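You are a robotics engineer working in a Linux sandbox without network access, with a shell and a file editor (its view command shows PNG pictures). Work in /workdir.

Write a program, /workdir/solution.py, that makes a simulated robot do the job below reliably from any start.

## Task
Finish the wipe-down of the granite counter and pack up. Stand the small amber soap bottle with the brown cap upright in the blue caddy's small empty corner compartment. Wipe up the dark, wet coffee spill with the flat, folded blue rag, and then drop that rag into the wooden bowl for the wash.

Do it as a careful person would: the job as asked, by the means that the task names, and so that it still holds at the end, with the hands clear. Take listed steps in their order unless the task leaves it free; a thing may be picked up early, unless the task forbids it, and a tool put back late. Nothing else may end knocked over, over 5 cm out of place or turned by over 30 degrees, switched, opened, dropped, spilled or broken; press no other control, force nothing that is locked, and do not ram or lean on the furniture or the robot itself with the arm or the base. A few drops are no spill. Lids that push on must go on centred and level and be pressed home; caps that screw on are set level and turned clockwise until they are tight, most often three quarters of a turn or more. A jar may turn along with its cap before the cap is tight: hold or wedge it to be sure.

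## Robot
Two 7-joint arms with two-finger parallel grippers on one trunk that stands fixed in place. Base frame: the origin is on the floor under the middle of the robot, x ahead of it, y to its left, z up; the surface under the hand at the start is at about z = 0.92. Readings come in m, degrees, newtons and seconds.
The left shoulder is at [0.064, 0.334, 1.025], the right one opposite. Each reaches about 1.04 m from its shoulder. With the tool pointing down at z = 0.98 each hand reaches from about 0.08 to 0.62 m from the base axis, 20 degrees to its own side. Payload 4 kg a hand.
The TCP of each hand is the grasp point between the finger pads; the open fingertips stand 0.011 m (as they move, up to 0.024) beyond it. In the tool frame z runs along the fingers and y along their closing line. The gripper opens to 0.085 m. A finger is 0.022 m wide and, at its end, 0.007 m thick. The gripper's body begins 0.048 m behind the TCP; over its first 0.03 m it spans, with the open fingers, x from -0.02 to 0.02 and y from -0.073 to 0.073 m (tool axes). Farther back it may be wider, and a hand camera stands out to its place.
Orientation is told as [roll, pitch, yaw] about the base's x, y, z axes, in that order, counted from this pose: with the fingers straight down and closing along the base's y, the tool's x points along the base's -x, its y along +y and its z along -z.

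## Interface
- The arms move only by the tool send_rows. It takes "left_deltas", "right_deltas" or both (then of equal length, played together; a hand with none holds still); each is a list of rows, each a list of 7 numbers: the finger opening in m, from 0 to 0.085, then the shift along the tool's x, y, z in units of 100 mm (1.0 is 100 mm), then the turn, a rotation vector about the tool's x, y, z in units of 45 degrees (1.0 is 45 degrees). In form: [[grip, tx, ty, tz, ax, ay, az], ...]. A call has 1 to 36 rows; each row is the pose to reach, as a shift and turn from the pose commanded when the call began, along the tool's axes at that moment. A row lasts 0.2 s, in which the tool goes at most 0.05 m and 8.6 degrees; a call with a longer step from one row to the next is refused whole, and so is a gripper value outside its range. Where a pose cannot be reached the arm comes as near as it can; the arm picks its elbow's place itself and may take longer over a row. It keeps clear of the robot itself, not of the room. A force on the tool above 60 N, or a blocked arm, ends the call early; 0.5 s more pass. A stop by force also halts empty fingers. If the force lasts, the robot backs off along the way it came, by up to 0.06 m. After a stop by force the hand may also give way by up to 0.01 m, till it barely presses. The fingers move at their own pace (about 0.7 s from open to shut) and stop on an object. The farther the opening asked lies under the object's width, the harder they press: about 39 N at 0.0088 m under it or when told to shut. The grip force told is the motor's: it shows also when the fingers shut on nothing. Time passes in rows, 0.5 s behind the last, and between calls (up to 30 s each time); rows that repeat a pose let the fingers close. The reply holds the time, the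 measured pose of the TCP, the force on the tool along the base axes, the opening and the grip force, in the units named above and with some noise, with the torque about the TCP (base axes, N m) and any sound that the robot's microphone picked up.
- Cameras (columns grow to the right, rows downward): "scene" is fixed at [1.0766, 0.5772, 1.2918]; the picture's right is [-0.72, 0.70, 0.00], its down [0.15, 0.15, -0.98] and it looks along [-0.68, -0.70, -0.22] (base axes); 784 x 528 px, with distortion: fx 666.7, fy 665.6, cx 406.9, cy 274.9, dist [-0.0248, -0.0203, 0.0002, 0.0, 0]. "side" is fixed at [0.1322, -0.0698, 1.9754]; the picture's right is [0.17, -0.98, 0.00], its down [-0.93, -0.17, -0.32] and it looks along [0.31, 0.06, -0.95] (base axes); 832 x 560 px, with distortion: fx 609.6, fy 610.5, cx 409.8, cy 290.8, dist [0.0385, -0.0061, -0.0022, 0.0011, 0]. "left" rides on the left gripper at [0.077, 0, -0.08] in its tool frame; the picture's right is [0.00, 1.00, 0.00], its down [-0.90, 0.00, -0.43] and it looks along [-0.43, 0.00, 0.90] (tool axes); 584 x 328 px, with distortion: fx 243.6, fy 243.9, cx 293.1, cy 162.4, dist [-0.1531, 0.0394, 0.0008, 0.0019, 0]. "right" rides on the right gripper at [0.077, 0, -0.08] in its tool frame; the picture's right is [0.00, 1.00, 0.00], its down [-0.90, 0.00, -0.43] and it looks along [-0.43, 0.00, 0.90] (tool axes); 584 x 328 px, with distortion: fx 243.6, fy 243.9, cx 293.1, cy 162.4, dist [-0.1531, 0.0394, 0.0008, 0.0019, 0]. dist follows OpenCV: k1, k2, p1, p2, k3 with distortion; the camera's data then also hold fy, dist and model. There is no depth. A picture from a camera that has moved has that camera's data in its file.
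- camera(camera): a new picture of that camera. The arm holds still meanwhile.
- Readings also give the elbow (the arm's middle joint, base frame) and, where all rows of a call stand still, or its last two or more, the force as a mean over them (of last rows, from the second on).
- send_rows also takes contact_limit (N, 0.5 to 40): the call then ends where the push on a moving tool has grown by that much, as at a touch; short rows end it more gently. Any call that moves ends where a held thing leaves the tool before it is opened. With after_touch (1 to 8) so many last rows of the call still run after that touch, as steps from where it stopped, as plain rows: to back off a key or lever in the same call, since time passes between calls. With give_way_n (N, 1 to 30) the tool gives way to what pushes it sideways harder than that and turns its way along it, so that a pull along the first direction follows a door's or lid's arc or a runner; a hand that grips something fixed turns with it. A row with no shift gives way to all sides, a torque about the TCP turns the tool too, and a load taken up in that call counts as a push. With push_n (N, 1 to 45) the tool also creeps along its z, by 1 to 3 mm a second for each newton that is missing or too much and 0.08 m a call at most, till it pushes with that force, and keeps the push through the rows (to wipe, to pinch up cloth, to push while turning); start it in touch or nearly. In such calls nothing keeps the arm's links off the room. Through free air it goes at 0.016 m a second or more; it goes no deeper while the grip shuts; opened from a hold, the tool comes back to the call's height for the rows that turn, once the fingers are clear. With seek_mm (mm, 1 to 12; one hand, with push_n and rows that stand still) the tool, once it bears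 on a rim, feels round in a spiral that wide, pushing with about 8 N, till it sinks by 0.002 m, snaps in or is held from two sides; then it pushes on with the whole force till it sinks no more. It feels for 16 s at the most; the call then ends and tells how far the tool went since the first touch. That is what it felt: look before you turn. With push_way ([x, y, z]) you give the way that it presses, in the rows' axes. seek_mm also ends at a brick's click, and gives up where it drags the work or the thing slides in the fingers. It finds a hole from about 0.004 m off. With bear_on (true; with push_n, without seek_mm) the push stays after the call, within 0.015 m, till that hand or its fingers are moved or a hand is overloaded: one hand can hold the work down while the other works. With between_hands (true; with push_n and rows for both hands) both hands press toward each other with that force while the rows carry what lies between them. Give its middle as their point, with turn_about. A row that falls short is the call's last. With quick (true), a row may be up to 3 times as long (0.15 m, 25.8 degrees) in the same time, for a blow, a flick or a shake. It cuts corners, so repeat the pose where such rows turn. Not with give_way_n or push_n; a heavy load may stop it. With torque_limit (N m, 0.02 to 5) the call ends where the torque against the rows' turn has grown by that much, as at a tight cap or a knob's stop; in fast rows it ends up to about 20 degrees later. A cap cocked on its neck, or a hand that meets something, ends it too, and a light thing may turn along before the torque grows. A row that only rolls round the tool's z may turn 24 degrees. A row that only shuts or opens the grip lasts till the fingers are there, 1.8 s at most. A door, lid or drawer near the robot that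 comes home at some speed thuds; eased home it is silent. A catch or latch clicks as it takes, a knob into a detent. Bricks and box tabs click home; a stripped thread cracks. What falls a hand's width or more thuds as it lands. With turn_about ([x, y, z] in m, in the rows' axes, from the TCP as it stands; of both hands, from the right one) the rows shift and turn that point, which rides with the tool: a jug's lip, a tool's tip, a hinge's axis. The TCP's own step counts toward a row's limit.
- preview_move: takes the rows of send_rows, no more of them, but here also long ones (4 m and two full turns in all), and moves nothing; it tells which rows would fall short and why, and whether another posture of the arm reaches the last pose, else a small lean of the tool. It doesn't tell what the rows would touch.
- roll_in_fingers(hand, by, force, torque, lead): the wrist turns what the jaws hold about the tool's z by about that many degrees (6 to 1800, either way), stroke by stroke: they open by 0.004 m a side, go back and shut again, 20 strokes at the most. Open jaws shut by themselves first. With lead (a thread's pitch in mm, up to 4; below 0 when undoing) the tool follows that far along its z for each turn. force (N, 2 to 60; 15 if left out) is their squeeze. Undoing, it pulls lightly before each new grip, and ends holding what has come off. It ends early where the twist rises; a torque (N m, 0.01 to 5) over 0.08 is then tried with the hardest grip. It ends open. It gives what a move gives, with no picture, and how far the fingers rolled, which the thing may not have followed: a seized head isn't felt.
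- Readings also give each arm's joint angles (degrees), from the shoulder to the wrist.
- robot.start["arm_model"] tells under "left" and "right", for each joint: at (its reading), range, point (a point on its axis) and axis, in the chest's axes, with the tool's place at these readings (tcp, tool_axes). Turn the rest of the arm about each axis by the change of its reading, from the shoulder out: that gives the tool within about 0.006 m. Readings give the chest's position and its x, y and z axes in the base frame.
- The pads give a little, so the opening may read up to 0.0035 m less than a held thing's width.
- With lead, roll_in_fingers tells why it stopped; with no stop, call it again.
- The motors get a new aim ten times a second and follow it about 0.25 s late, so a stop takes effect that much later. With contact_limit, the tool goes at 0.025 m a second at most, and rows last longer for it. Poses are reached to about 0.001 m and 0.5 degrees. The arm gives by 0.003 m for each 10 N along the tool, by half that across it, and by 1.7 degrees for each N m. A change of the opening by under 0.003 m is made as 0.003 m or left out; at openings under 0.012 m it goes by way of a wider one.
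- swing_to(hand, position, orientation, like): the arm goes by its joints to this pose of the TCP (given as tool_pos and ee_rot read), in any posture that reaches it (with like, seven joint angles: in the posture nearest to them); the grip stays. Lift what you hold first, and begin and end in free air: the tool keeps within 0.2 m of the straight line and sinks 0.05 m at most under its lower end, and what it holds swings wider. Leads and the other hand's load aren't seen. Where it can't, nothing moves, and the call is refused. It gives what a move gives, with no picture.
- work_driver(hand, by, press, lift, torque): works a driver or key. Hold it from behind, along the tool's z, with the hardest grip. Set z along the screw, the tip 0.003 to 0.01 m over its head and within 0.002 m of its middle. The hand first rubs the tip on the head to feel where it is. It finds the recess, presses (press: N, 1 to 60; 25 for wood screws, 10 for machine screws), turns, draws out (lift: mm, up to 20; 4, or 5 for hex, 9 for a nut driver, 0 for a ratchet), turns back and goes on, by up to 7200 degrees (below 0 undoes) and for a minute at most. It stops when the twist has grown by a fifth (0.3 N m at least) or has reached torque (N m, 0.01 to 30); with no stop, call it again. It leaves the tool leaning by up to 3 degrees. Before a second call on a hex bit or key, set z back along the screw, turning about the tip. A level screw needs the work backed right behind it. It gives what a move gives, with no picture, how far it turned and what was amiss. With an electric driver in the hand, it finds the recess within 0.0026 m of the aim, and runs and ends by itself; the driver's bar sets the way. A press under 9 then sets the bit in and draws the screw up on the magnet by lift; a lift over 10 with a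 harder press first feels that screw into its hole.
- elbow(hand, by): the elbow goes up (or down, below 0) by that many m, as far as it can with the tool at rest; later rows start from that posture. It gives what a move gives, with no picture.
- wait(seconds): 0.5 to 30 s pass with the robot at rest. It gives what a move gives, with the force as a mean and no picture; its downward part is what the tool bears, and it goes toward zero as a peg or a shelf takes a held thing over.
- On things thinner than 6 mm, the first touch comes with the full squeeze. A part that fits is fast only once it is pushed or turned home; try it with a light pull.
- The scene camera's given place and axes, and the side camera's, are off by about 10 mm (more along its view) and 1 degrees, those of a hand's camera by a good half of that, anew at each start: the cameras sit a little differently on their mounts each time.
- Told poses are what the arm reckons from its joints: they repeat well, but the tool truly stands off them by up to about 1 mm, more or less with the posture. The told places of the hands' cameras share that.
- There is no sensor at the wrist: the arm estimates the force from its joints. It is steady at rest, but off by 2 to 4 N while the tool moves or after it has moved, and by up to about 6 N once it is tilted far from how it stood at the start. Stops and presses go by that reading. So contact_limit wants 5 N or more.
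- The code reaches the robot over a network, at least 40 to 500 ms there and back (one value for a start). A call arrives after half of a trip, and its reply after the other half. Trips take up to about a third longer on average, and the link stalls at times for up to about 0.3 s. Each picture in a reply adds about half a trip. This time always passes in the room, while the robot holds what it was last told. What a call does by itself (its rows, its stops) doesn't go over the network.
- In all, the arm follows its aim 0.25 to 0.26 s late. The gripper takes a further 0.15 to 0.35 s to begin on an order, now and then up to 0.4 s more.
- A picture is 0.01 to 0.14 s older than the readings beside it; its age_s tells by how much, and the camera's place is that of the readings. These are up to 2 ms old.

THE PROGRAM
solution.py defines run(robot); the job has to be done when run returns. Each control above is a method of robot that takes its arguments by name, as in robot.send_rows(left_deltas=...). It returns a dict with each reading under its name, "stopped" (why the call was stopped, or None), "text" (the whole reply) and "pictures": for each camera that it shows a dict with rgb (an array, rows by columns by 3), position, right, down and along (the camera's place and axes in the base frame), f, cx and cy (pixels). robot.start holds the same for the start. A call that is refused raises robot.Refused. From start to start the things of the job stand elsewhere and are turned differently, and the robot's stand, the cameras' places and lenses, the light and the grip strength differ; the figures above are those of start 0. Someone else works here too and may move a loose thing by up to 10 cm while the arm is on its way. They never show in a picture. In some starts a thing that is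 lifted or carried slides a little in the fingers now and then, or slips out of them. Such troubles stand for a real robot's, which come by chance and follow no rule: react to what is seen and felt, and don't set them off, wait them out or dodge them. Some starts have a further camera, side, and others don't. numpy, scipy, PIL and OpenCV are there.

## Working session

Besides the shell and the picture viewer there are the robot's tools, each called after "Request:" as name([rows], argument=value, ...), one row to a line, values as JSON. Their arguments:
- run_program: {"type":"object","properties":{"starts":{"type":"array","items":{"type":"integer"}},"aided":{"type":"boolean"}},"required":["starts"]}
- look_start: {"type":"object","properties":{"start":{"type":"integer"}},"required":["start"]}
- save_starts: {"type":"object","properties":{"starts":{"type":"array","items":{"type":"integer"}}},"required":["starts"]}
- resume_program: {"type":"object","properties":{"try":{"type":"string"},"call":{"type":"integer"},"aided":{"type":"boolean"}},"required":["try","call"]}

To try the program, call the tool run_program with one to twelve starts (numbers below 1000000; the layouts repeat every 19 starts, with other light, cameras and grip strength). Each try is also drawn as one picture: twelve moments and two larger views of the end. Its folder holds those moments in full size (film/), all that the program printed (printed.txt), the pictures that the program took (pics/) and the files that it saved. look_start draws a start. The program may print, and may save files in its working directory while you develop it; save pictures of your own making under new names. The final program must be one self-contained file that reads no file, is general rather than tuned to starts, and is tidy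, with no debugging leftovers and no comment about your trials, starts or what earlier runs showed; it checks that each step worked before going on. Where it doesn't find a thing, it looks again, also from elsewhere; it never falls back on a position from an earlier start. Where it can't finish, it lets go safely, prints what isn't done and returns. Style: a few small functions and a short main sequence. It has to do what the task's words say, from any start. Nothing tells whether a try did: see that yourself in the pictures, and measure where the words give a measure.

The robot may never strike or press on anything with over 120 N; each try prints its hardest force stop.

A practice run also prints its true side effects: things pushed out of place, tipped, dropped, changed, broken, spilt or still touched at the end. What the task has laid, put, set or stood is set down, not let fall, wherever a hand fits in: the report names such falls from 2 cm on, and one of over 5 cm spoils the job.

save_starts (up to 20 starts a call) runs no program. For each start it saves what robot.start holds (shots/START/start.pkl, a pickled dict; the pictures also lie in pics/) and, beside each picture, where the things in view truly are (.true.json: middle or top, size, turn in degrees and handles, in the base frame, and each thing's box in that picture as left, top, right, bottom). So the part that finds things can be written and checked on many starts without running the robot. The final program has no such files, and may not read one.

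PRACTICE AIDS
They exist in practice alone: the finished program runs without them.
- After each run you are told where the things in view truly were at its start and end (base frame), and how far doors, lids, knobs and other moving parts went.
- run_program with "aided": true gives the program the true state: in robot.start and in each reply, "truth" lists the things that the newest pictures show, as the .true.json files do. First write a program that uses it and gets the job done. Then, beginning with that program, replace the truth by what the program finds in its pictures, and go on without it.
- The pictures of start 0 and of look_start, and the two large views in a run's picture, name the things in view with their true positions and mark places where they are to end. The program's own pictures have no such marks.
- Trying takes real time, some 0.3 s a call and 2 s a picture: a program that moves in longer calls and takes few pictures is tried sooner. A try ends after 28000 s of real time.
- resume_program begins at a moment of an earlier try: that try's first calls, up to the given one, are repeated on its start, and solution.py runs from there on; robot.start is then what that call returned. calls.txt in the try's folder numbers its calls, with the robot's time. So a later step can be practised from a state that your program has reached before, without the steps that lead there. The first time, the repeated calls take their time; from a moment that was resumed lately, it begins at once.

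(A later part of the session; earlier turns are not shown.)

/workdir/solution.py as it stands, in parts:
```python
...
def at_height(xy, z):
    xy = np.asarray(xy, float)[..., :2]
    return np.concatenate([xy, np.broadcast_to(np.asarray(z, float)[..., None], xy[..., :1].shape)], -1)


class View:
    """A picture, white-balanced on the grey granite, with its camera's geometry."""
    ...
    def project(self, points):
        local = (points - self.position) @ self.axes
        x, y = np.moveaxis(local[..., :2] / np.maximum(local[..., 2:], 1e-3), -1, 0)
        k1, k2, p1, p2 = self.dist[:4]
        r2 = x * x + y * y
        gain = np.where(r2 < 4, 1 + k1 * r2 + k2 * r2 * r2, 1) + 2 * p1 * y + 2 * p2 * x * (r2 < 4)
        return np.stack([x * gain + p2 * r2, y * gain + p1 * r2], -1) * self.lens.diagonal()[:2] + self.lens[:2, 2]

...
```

Request:
run_program(starts=[209,211,212,216,222])

```text
start 209: the program ran to its end; ended at 217 s after 97 calls; force stops 0; side effects: none; picture: runs/020_start209/film.png
truly, at the start (base frame, m): soap bottle middle [0.688, -0.143, 0.99], turned 82.0 degrees; microfibre rag middle [0.502, -0.134, 0.929], its own corners [[0.495, -0.07, 0.942], [0.563, -0.096, 0.935], [0.566, -0.096, 0.931], [0.493, -0.072, 0.938]], 20% lying open; wooden bowl middle [0.308, 0.146, 0.946], turned -119.0 degrees; surface spray nozzle middle [0.473, -0.261, 1.131], turned to -0.0 degrees (shut -90.0, open 0.0); surface spray trigger middle [0.478, -0.273, 1.103], turned to -0.0 degrees (shut 0.0, open 17.0); surface spray head middle [0.488, -0.293, 1.039], turned -66.0 degrees; surface spray bottle middle [0.49, -0.298, 1.011], turned -66.0 degrees; refill spray head middle [0.599, -0.397, 1.121], turned -176.0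 degrees; refill spray bottle middle [0.594, -0.397, 1.094], turned -176.0 degrees; refill spray trigger middle [0.621, -0.395, 1.167], turned to -0.0 degrees (shut 0.0, open 17.0); box flap middle [0.644, -0.328, 1.056], turned to -0.0 degrees (shut 0.0, open 170.0); refill spray nozzle middle [0.634, -0.394, 1.195], turned to -0.0 degrees (shut -90.0, open 0.0); dusting mitt middle [0.646, -0.287, 0.971]; eraser box middle [0.644, -0.328, 0.989], turned 174.0 degrees; degreaser spray nozzle middle [0.684, -0.375, 1.166], turned to -90.0 degrees (shut -90.0, open 0.0); baking soda can middle [0.6, -0.399, 0.973], turned 170.0 degrees
truly, at the end (base frame, m): soap bottle middle [0.764, -0.317, 0.994], turned 36.0 degrees; microfibre rag middle [0.311, 0.139, 0.944], its own corners [[0.265, 0.152, 0.927], [0.275, 0.206, 0.952], [0.278, 0.205, 0.941], [0.281, 0.149, 0.927]], 15% lying open; wooden bowl middle [0.308, 0.146, 0.946], turned -119.0 degrees; surface spray nozzle middle [0.473, -0.261, 1.131], turned to -0.0 degrees (shut -90.0, open 0.0); refill spray head middle [0.599, -0.397, 1.121], turned -176.0 degrees; surface spray head middle [0.488, -0.293, 1.039], turned -66.0 degrees; surface spray trigger middle [0.478, -0.273, 1.103], turned to -0.0 degrees (shut 0.0, open 17.0); refill spray nozzle middle [0.634, -0.394, 1.195], turned to -0.0 degrees (shut -90.0, open 0.0); refill spray trigger middle [0.621, -0.395, 1.167], turned to -0.0 degrees (shut 0.0, open 17.0); refill spray bottle middle [0.594, -0.397, 1.094], turned -176.0 degrees; degreaser spray head middle [0.676, -0.408, 1.058], turned -104.0 degrees; degreaser spray nozzle middle [0.684, -0.375, 1.166], turned to -90.0 degrees (shut -90.0, open 0.0); degreaser spray trigger middle [0.681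, -0.387, 1.139], turned to -0.0 degrees (shut 0.0, open 17.0); surface spray bottle middle [0.49, -0.298, 1.011], turned -66.0 degrees; box flap middle [0.644, -0.328, 1.056], turned to -0.0 degrees (shut 0.0, open 170.0); mirror plate middle [0.325, 0.46, 0.924], turned 180.0 degrees
truly, parts that move: surface spray nozzle turns from -90 (shut) to 0 (open) degrees: -0 at the start, -0 to -0 on the way, -0 at the end; surface spray trigger turns from 0 (shut) to 17 (open) degrees: -0 at the start, -0 to -0 on the way, -0 at the end; refill spray trigger turns from 0 (shut) to 17 (open) degrees: -0 at the start, -0 to -0 on the way, -0 at the end; box flap turns from 0 (shut) to 170 (open) degrees: -0 at the start, -0 to -0 on the way, -0 at the end; refill spray nozzle turns from -90 (shut) to 0 (open) degrees: -0 at the start, -0 to -0 on the way, -0 at the end; degreaser spray nozzle turns from -90 (shut) to 0 (open) degrees: -90 at the start, -90 to -90 on the way, -90 at the end; degreaser spray trigger turns from 0 (shut) to 17 (open) degrees: -0 at the start, -0 to -0 on the way, -0 at the end; flip lid turns from 0 (shut) to 150 (open) degrees: -0 at the start, -0 to 0.1 on the way, -0 at the end
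Done.

start 211: the program ran to its end; ended at 232 s after 98 calls; force stops 0; side effects: none; picture: runs/020_start211/film.png
truly, at the start (base frame, m): soap bottle middle [0.581, 0.073, 0.99], turned -45.0 degrees; small caddy well top [0.534, 0.213, 0.924], turned -6.0 degrees; microfibre rag middle [0.798, 0.034, 0.929], its own corners [[0.805, -0.03, 0.942], [0.736, -0.004, 0.935], [0.734, -0.004, 0.931], [0.807, -0.028, 0.938]], 20% lying open; wooden bowl middle [0.682, -0.22, 0.946], turned -24.0 degrees; window spray nozzle middle [0.496, 0.314, 1.166], turned to -0.0 degrees (shut -90.0, open 0.0); window spray trigger middle [0.511, 0.315, 1.137], turned to -0.0 degrees (shut 0.0, open 17.0); flip lid middle [0.581, 0.073, 1.067], turned to -0.0 degrees (shut 0.0, open 150.0); window spray head middle [0.54, 0.317, 1.061], turned 4.0 degrees; cap middle [0.581, 0.073, 1.055], turned -45.0 degrees; used dryer sheet middle [0.485, 0.061, 0.925], its own corners [[0.453, -0.053, 0.933], [0.544, -0.035, 0.92], [0.506, 0.143, 0.955], [0.525, 0.133, 0.932]], 62% lying open; microfibre rag middle [0.453, -0.232, 0.927], its own corners [[0.521, -0.201, 0.933], [0.512, -0.174, 0.929], [0.519, -0.174, 0.923], [0.517, -0.188, 0.935]], 26% lying open; degreaser spray nozzle middle [0.616, 0.275, 1.166], turned to -90.0 degrees (shut -90.0, open 0.0); degreaser spray trigger middle [0.619, 0.287, 1.139], turned to -0.0 degrees (shut 0.0, open 17.0); window spray bottle middle [0.548, 0.318, 1.032], turned 4.0 degrees; degreaser spray head middle [0.624, 0.308, 1.058], turned 76.0 degrees; box flap middle [0.656, 0.228, 1.056], turned to -0.0 degrees (shut 0.0, open 170.0)
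truly, at the end (base frame, m): soap bottle middle [0.533, 0.21, 0.994], turned -83.0 degrees; small caddy well top [0.534, 0.213, 0.924], turned -6.0 degrees; microfibre rag middle [0.685, -0.225, 0.944], its own corners [[0.618, -0.233, 0.93], [0.636, -0.169, 0.949], [0.638, -0.167, 0.941], [0.645, -0.228, 0.927]], 15% lying open; wooden bowl middle [0.682, -0.22, 0.946], turned -24.0 degrees; window spray nozzle middle [0.496, 0.314, 1.166], turned to -0.0 degrees (shut -90.0, open 0.0); window spray trigger middle [0.511, 0.315, 1.137], turned to -0.0 degrees (shut 0.0, open 17.0); window spray head middle [0.54, 0.317, 1.061], turned 4.0 degrees; degreaser spray nozzle middle [0.616, 0.275, 1.166], turned to -90.0 degrees (shut -90.0, open 0.0); degreaser spray head middle [0.624, 0.308, 1.058], turned 76.0 degrees; degreaser spray trigger middle [0.619, 0.287, 1.139], turned to -0.0 degrees (shut 0.0, open 17.0); refill spray nozzle middle [0.666, 0.294, 1.195], turned to -0.0 degrees (shut -90.0, open 0.0); refill spray trigger middle [0.678, 0.295, 1.167], turned to -0.0 degrees (shut 0.0, open 17.0); flip lid middle [0.533, 0.21, 1.071], turned to -0.0 degrees (shut 0.0, open 150.0); cap middle [0.533, 0.21, 1.059], turned -83.0 degrees; window spray bottle middle [0.548, 0.318, 1.032], turned 4.0 degrees; refill spray head middle [0.701, 0.296, 1.121], turned 4.0 degrees
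truly, parts that move: window spray nozzle turns from -90 (shut) to 0 (open) degrees: -0 at the start, -0 to -0 on the way, -0 at the end; window spray trigger turns from 0 (shut) to 17 (open) degrees: -0 at the start, -0 to -0 on the way, -0 at the end; flip lid turns from 0 (shut) to 150 (open) degrees: -0 at the start, -0 to -0 on the way, -0 at the end; degreaser spray nozzle turns from -90 (shut) to 0 (open) degrees: -90 at the start, -90 to -90 on the way, -90 at the end; degreaser spray trigger turns from 0 (shut) to 17 (open) degrees: -0 at the start, -0 to -0 on the way, -0 at the end; box flap turns from 0 (shut) to 170 (open) degrees: -0 at the start, -0 to -0 on the way, -0 at the end; refill spray nozzle turns from -90 (shut) to 0 (open) degrees: -0 at the start, -0 to -0 on the way, -0 at the end; refill spray trigger turns from 0 (shut) to 17 (open) degrees: -0 at the start, -0 to -0 on the way, -0 at the end
Done.

start 212: the program ran to its end; ended at 294 s after 129 calls; force stops 0; side effects: none; picture: runs/020_start212/film.png
truly, at the start (base frame, m): soap bottle middle [0.938, 0.164, 0.99], turned -9.0 degrees; small caddy well top [0.534, 0.213, 0.924], turned -6.0 degrees; microfibre rag middle [0.798, 0.034, 0.929], its own corners [[0.805, -0.03, 0.942], [0.736, -0.004, 0.935], [0.734, -0.004, 0.931], [0.807, -0.028, 0.938]], 20% lying open; wooden bowl middle [0.894, -0.234, 0.946], turned -36.0 degrees; window spray nozzle middle [0.496, 0.314, 1.166], turned to -0.0 degrees (shut -90.0, open 0.0); window spray trigger middle [0.511, 0.315, 1.137], turned to -0.0 degrees (shut 0.0, open 17.0); window spray head middle [0.54, 0.317, 1.061], turned 4.0 degrees; microfibre rag middle [0.453, -0.232, 0.927], its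 own corners [[0.521, -0.201, 0.933], [0.512, -0.174, 0.929], [0.519, -0.174, 0.923], [0.517, -0.188, 0.935]], 26% lying open; degreaser spray nozzle middle [0.616, 0.275, 1.166], turned to -90.0 degrees (shut -90.0, open 0.0); degreaser spray trigger middle [0.619, 0.287, 1.139], turned to -0.0 degrees (shut 0.0, open 17.0); degreaser spray head middle [0.624, 0.308, 1.058], turned 76.0 degrees; used dryer sheet middle [0.485, 0.061, 0.925], its own corners [[0.453, -0.053, 0.933], [0.544, -0.035, 0.92], [0.506, 0.143, 0.955], [0.525, 0.133, 0.932]], 62% lying open; window spray bottle middle [0.548, 0.318, 1.032], turned 4.0 degrees; refill spray nozzle middle [0.666, 0.294, 1.195], turned to -0.0 degrees (shut -90.0, open 0.0); box flap middle [0.656, 0.228, 1.056], turned to -0.0 degrees (shut 0.0, open 170.0); refill spray trigger middle [0.678, 0.295, 1.167], turned to -0.0 degrees (shut 0.0, open 17.0)
truly, at the end (base frame, m): soap bottle middle [0.533, 0.208, 0.994], turned -10.0 degrees; small caddy well top [0.534, 0.213, 0.924], turned -6.0 degrees; microfibre rag middle [0.889, -0.232, 0.941], its own corners [[0.852, -0.289, 0.956], [0.821, -0.233, 0.952], [0.822, -0.228, 0.948], [0.862, -0.288, 0.942]], 16% lying open; wooden bowl middle [0.894, -0.234, 0.946], turned -36.0 degrees; window spray nozzle middle [0.496, 0.314, 1.166], turned to -0.0 degrees (shut -90.0, open 0.0); window spray trigger middle [0.511, 0.315, 1.137], turned to -0.0 degrees (shut 0.0, open 17.0); window spray head middle [0.54, 0.317, 1.061], turned 4.0 degrees; degreaser spray nozzle middle [0.616, 0.275, 1.166], turned to -90.0 degrees (shut -90.0, open 0.0); degreaser spray head middle [0.624, 0.308, 1.058], turned 76.0 degrees; degreaser spray trigger middle [0.619,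 0.287, 1.139], turned to -0.0 degrees (shut 0.0, open 17.0); refill spray nozzle middle [0.666, 0.294, 1.195], turned to -0.0 degrees (shut -90.0, open 0.0); flip lid middle [0.533, 0.208, 1.071], turned to -0.0 degrees (shut 0.0, open 150.0); refill spray trigger middle [0.678, 0.295, 1.167], turned to -0.0 degrees (shut 0.0, open 17.0); cap middle [0.533, 0.208, 1.059], turned -10.0 degrees; window spray bottle middle [0.548, 0.318, 1.032], turned 4.0 degrees; refill spray head middle [0.701, 0.296, 1.121], turned 4.0 degrees
truly, parts that move: window spray nozzle turns from -90 (shut) to 0 (open) degrees: -0 at the start, -0 to -0 on the way, -0 at the end; window spray trigger turns from 0 (shut) to 17 (open) degrees: -0 at the start, -0 to -0 on the way, -0 at the end; degreaser spray nozzle turns from -90 (shut) to 0 (open) degrees: -90 at the start, -90 to -90 on the way, -90 at the end; degreaser spray trigger turns from 0 (shut) to 17 (open) degrees: -0 at the start, -0 to -0 on the way, -0 at the end; refill spray nozzle turns from -90 (shut) to 0 (open) degrees: -0 at the start, -0 to -0 on the way, -0 at the end; box flap turns from 0 (shut) to 170 (open) degrees: -0 at the start, -0 to -0 on the way, -0 at the end; refill spray trigger turns from 0 (shut) to 17 (open) degrees: -0 at the start, -0 to -0 on the way, -0 at the end; surface spray nozzle turns from -90 (shut) to 0 (open) degrees: -0 at the start, -0 to -0 on the way, -0 at the end
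Trouble: no clear way
Done.

start 216: the program ran to its end; ended at 329 s after 129 calls; force stops 0; side effects: none; picture: runs/020_start216/film.png
truly, at the start (base frame, m): soap bottle middle [0.902, 0.196, 0.99], turned 12.0 degrees; small caddy well top [0.534, 0.213, 0.924], turned -6.0 degrees; microfibre rag middle [0.798, 0.034, 0.929], its own corners [[0.805, -0.03, 0.942], [0.736, -0.004, 0.935], [0.734, -0.004, 0.931], [0.807, -0.028, 0.938]], 20% lying open; wooden bowl middle [0.868, -0.281, 0.946], turned 10.0 degrees; window spray nozzle middle [0.496, 0.314, 1.166], turned to -0.0 degrees (shut -90.0, open 0.0); window spray trigger middle [0.511, 0.315, 1.137], turned to -0.0 degrees (shut 0.0, open 17.0); window spray head middle [0.54, 0.317, 1.061], turned 4.0 degrees; degreaser spray nozzle middle [0.616, 0.275, 1.166], turned to -90.0 degrees (shut -90.0, open 0.0); degreaser spray trigger middle [0.619, 0.287, 1.139], turned to -0.0 degrees (shut 0.0, open 17.0); window spray bottle middle [0.548, 0.318, 1.032], turned 4.0 degrees; degreaser spray head middle [0.624, 0.308, 1.058], turned 76.0 degrees; refill spray nozzle middle [0.666, 0.294, 1.195], turned to -0.0 degrees (shut -90.0, open 0.0); box flap middle [0.656, 0.228, 1.056], turned to -0.0 degrees (shut 0.0, open 170.0); degreaser spray bottle middle [0.625, 0.313, 1.031], turned 76.0 degrees; refill spray trigger middle [0.678, 0.295, 1.167], turned to -0.0 degrees (shut 0.0, open 17.0); cleaning caddy middle [0.621, 0.257, 1.002], turned -6.0 degrees
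truly, at the end (base frame, m): soap bottle middle [0.532, 0.208, 0.994], turned 1.0 degrees; small caddy well top [0.534, 0.213, 0.924], turned -6.0 degrees; microfibre rag middle [0.864, -0.279, 0.943], its own corners [[0.821, -0.333, 0.954], [0.795, -0.272, 0.947], [0.797, -0.267, 0.943], [0.827, -0.332, 0.943]], 15% lying open; wooden bowl middle [0.868, -0.281, 0.946], turned 10.0 degrees; window spray nozzle middle [0.495, 0.314, 1.166], turned to -0.0 degrees (shut -90.0, open 0.0); window spray trigger middle [0.511, 0.315, 1.137], turned to -0.0 degrees (shut 0.0, open 17.0); window spray head middle [0.54, 0.317, 1.061], turned 4.0 degrees; degreaser spray nozzle middle [0.616, 0.275, 1.166], turned to -90.0 degrees (shut -90.0, open 0.0); degreaser spray head middle [0.624, 0.308, 1.058], turned 76.0 degrees; degreaser spray trigger middle [0.619, 0.287, 1.139], turned to -0.0 degrees (shut 0.0, open 17.0); refill spray nozzle middle [0.666, 0.294, 1.195], turned to -0.0 degrees (shut -90.0, open 0.0); refill spray trigger middle [0.678, 0.295, 1.167], turned to -0.0 degrees (shut 0.0, open 17.0); flip lid middle [0.532, 0.208, 1.071], turned to -0.0 degrees (shut 0.0, open 150.0); cap middle [0.532, 0.208, 1.059], turned 1.0 degrees; window spray bottle middle [0.548, 0.318, 1.032], turned 4.0 degrees; refill spray head middle [0.701, 0.296, 1.121], turned 4.0 degrees
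truly, parts that move: window spray nozzle turns from -90 (shut) to 0 (open) degrees: -0 at the start, -0 to -0 on the way, -0 at the end; window spray trigger turns from 0 (shut) to 17 (open) degrees: -0 at the start, -0 to -0 on the way, -0 at the end; degreaser spray nozzle turns from -90 (shut) to 0 (open) degrees: -90 at the start, -90 to -90 on the way, -90 at the end; degreaser spray trigger turns from 0 (shut) to 17 (open) degrees: -0 at the start, -0 to -0 on the way, -0 at the end; refill spray nozzle turns from -90 (shut) to 0 (open) degrees: -0 at the start, -0 to -0 on the way, -0 at the end; box flap turns from 0 (shut) to 170 (open) degrees: -0 at the start, -0 to -0 on the way, -0 at the end; refill spray trigger turns from 0 (shut) to 17 (open) degrees: -0 at the start, -0 to -0 on the way, -0 at the end; surface spray nozzle turns from -90 (shut) to 0 (open) degrees: -0 at the start, -0 to -0 on the way, -0 at the end
Trouble: no clear way
Done.

start 222: the program ran to its end; ended at 239 s after 98 calls; force stops 0; side effects: none; picture: runs/020_start222/film.png
truly, at the start (base frame, m): soap bottle middle [0.436, -0.288, 0.99], turned -30.0 degrees; small caddy well top [0.766, -0.213, 0.924], turned 174.0 degrees; microfibre rag middle [0.502, -0.034, 0.929], its own corners [[0.495, 0.03, 0.942], [0.564, 0.004, 0.935], [0.566, 0.004, 0.931], [0.493, 0.028, 0.938]], 20% lying open; wooden bowl middle [0.476, 0.215, 0.946], turned 74.0 degrees; flip lid middle [0.436, -0.288, 1.067], turned to -0.0 degrees (shut 0.0, open 150.0); cap middle [0.436, -0.288, 1.055], turned -30.0 degrees; surface spray head middle [0.488, -0.193, 1.039], turned -66.0 degrees; surface spray nozzle middle [0.473, -0.161, 1.131], turned to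 -0.0 degrees (shut -90.0, open 0.0); surface spray trigger middle [0.478, -0.173, 1.103], turned to -0.0 degrees (shut 0.0, open 17.0); refill spray head middle [0.599, -0.297, 1.121], turned -176.0 degrees; refill spray trigger middle [0.621, -0.295, 1.167], turned to -0.0 degrees (shut 0.0, open 17.0); surface spray bottle middle [0.49, -0.198, 1.011], turned -66.0 degrees; refill spray nozzle middle [0.634, -0.294, 1.195], turned to -0.0 degrees (shut -90.0, open 0.0); refill spray bottle middle [0.594, -0.297, 1.094], turned -176.0 degrees; degreaser spray head middle [0.676, -0.308, 1.058], turned -104.0 degrees; degreaser spray nozzle middle [0.684, -0.275, 1.166], turned to -90.0 degrees (shut -90.0, open 0.0)
truly, at the end (base frame, m): soap bottle middle [0.764, -0.204, 0.994], turned -115.0 degrees; microfibre rag middle [0.47, 0.216, 0.944], its own corners [[0.535, 0.235, 0.933], [0.531, 0.171, 0.952], [0.526, 0.168, 0.942], [0.51, 0.228, 0.927]], 15% lying open; wooden bowl middle [0.476, 0.215, 0.946], turned 74.0 degrees; refill spray head middle [0.599, -0.297, 1.121], turned -176.0 degrees; refill spray nozzle middle [0.634, -0.294, 1.195], turned to -0.0 degrees (shut -90.0, open 0.0); refill spray trigger middle [0.621, -0.295, 1.167], turned to -0.0 degrees (shut 0.0, open 17.0); surface spray head middle [0.488, -0.193, 1.039], turned -66.0 degrees; surface spray nozzle middle [0.473, -0.161, 1.131], turned to -0.0 degrees (shut -90.0, open 0.0); surface spray trigger middle [0.478, -0.173, 1.103], turned to -0.0 degrees (shut 0.0, open 17.0); refill spray bottle middle [0.594, -0.297, 1.094], turned -176.0 degrees; degreaser spray head middle [0.676, -0.308, 1.058], turned -104.0 degrees; degreaser spray nozzle middle [0.684, -0.275, 1.166],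 turned to -90.0 degrees (shut -90.0, open 0.0); degreaser spray trigger middle [0.681, -0.287, 1.139], turned to -0.0 degrees (shut 0.0, open 17.0); surface spray bottle middle [0.49, -0.198, 1.011], turned -66.0 degrees; mirror plate middle [0.325, 0.56, 0.924], turned 180.0 degrees; box flap middle [0.644, -0.228, 1.056], turned to -0.0 degrees (shut 0.0, open 170.0)
truly, parts that move: flip lid turns from 0 (shut) to 150 (open) degrees: -0 at the start, -0 to 0.1 on the way, -0 at the end; surface spray nozzle turns from -90 (shut) to 0 (open) degrees: -0 at the start, -0 to -0 on the way, -0 at the end; surface spray trigger turns from 0 (shut) to 17 (open) degrees: -0 at the start, -0 to -0 on the way, -0 at the end; refill spray trigger turns from 0 (shut) to 17 (open) degrees: -0 at the start, -0 to -0 on the way, -0 at the end; refill spray nozzle turns from -90 (shut) to 0 (open) degrees: -0 at the start, -0 to -0 on the way, -0 at the end; degreaser spray nozzle turns from -90 (shut) to 0 (open) degrees: -90 at the start, -90 to -90 on the way, -90 at the end; degreaser spray trigger turns from 0 (shut) to 17 (open) degrees: -0 at the start, -0 to -0 on the way, -0 at the end; window spray nozzle turns from -90 (shut) to 0 (open) degrees: -0 at the start, -0 to -0 on the way, -0 at the end
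Done.
```

```bash
cd /workdir; ls runs/020_start209/pics | head -12; ls runs/020_start209/pics | tail -6; cat runs/020_start209/pics/$(ls runs/020_start209/pics | grep json | head -1) | head -c 700
```

```text
000_left.json
000_left.png
000_right.json
000_right.png
000_scene.json
000_scene.png
000_side.json
000_side.png
007_scene.json
007_scene.png
008_right.json
008_right.png
108_left.json
108_left.png
113_right.json
113_right.png
115_right.json
115_right.png
{"position": [0.2877, 0.0927, 1.2425], "right": [0.0027, 1.0, 0.0001], "down": [0.9027, -0.0025, 0.4304], "along": [0.4304, -0.0011, -0.9027], "f": 243.6, "cx": 293.1, "cy": 162.4, "fy": 243.9, "dist": [-0.1531, 0.0394, 0.0008, 0.0019, 0], "model": "radial", "age_s": 0.024}
```

```bash
cd /workdir; cat > tools/spill.py <<'EOF'
# top-down before/after crops of the spill from the side camera: spill.py RUN...
import sys,glob,json,cv2,numpy as np
sys.path.insert(0,'/workdir')
import solution as S
tiles=[]
for n in sys.argv[1:]:
  for d in sorted(glob.glob(f'/workdir/runs/{int(n):03d}_*')):
    L=int(d.split('start')[1])%19
    c=(0.945,0.009) if L in (2,3,7,12,16) else (0.355,-0.109) if L in (0,10,14,15) else (0.355,-0.009)
    fs=sorted(glob.glob(d+'/pics/*_side.png'))
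    if not fs: fs=sorted(glob.glob(d+'/pics/*_scene.png'))
    col=[]
    for f in (fs[1],fs[-1]):
        p={k:(np.array(v) if isinstance(v,list) else v) for k,v in json.load(open(f[:-3]+'json')).items()}
        p['rgb']=cv2.imread(f)[...,::-1]
        v=S.View('side',p)
        g=np.stack(np.meshgrid(np.linspace(c[0]+.1,c[0]-.1,170),np.linspace(c[1]+.1,c[1]-.1,170),indexing='ij'),-1)
        px=v.project(S.at_height(g,S.TOP)).astype(np.float32)
        col.append(cv2.remap(cv2.imread(f),px[...,0],px[...,1],cv2.INTER_LINEAR))
    t=np.vstack(col); cv2.putText(t,d.split('start')[1],(3,14),0,.5,(0,255,255),1); tiles.append(np.pad(t,((0,4),(0,4),(0,0))))
while len(tiles)%7 and len(tiles)>7: tiles.append(0*tiles[0])
cv2.imwrite('/workdir/out/spill.png',np.vstack([np.hstack(tiles[i:i+7]) for i in range(0,len(tiles),7)]))
EOF
python3 tools/spill.py 20
```

```text
(no output)
```

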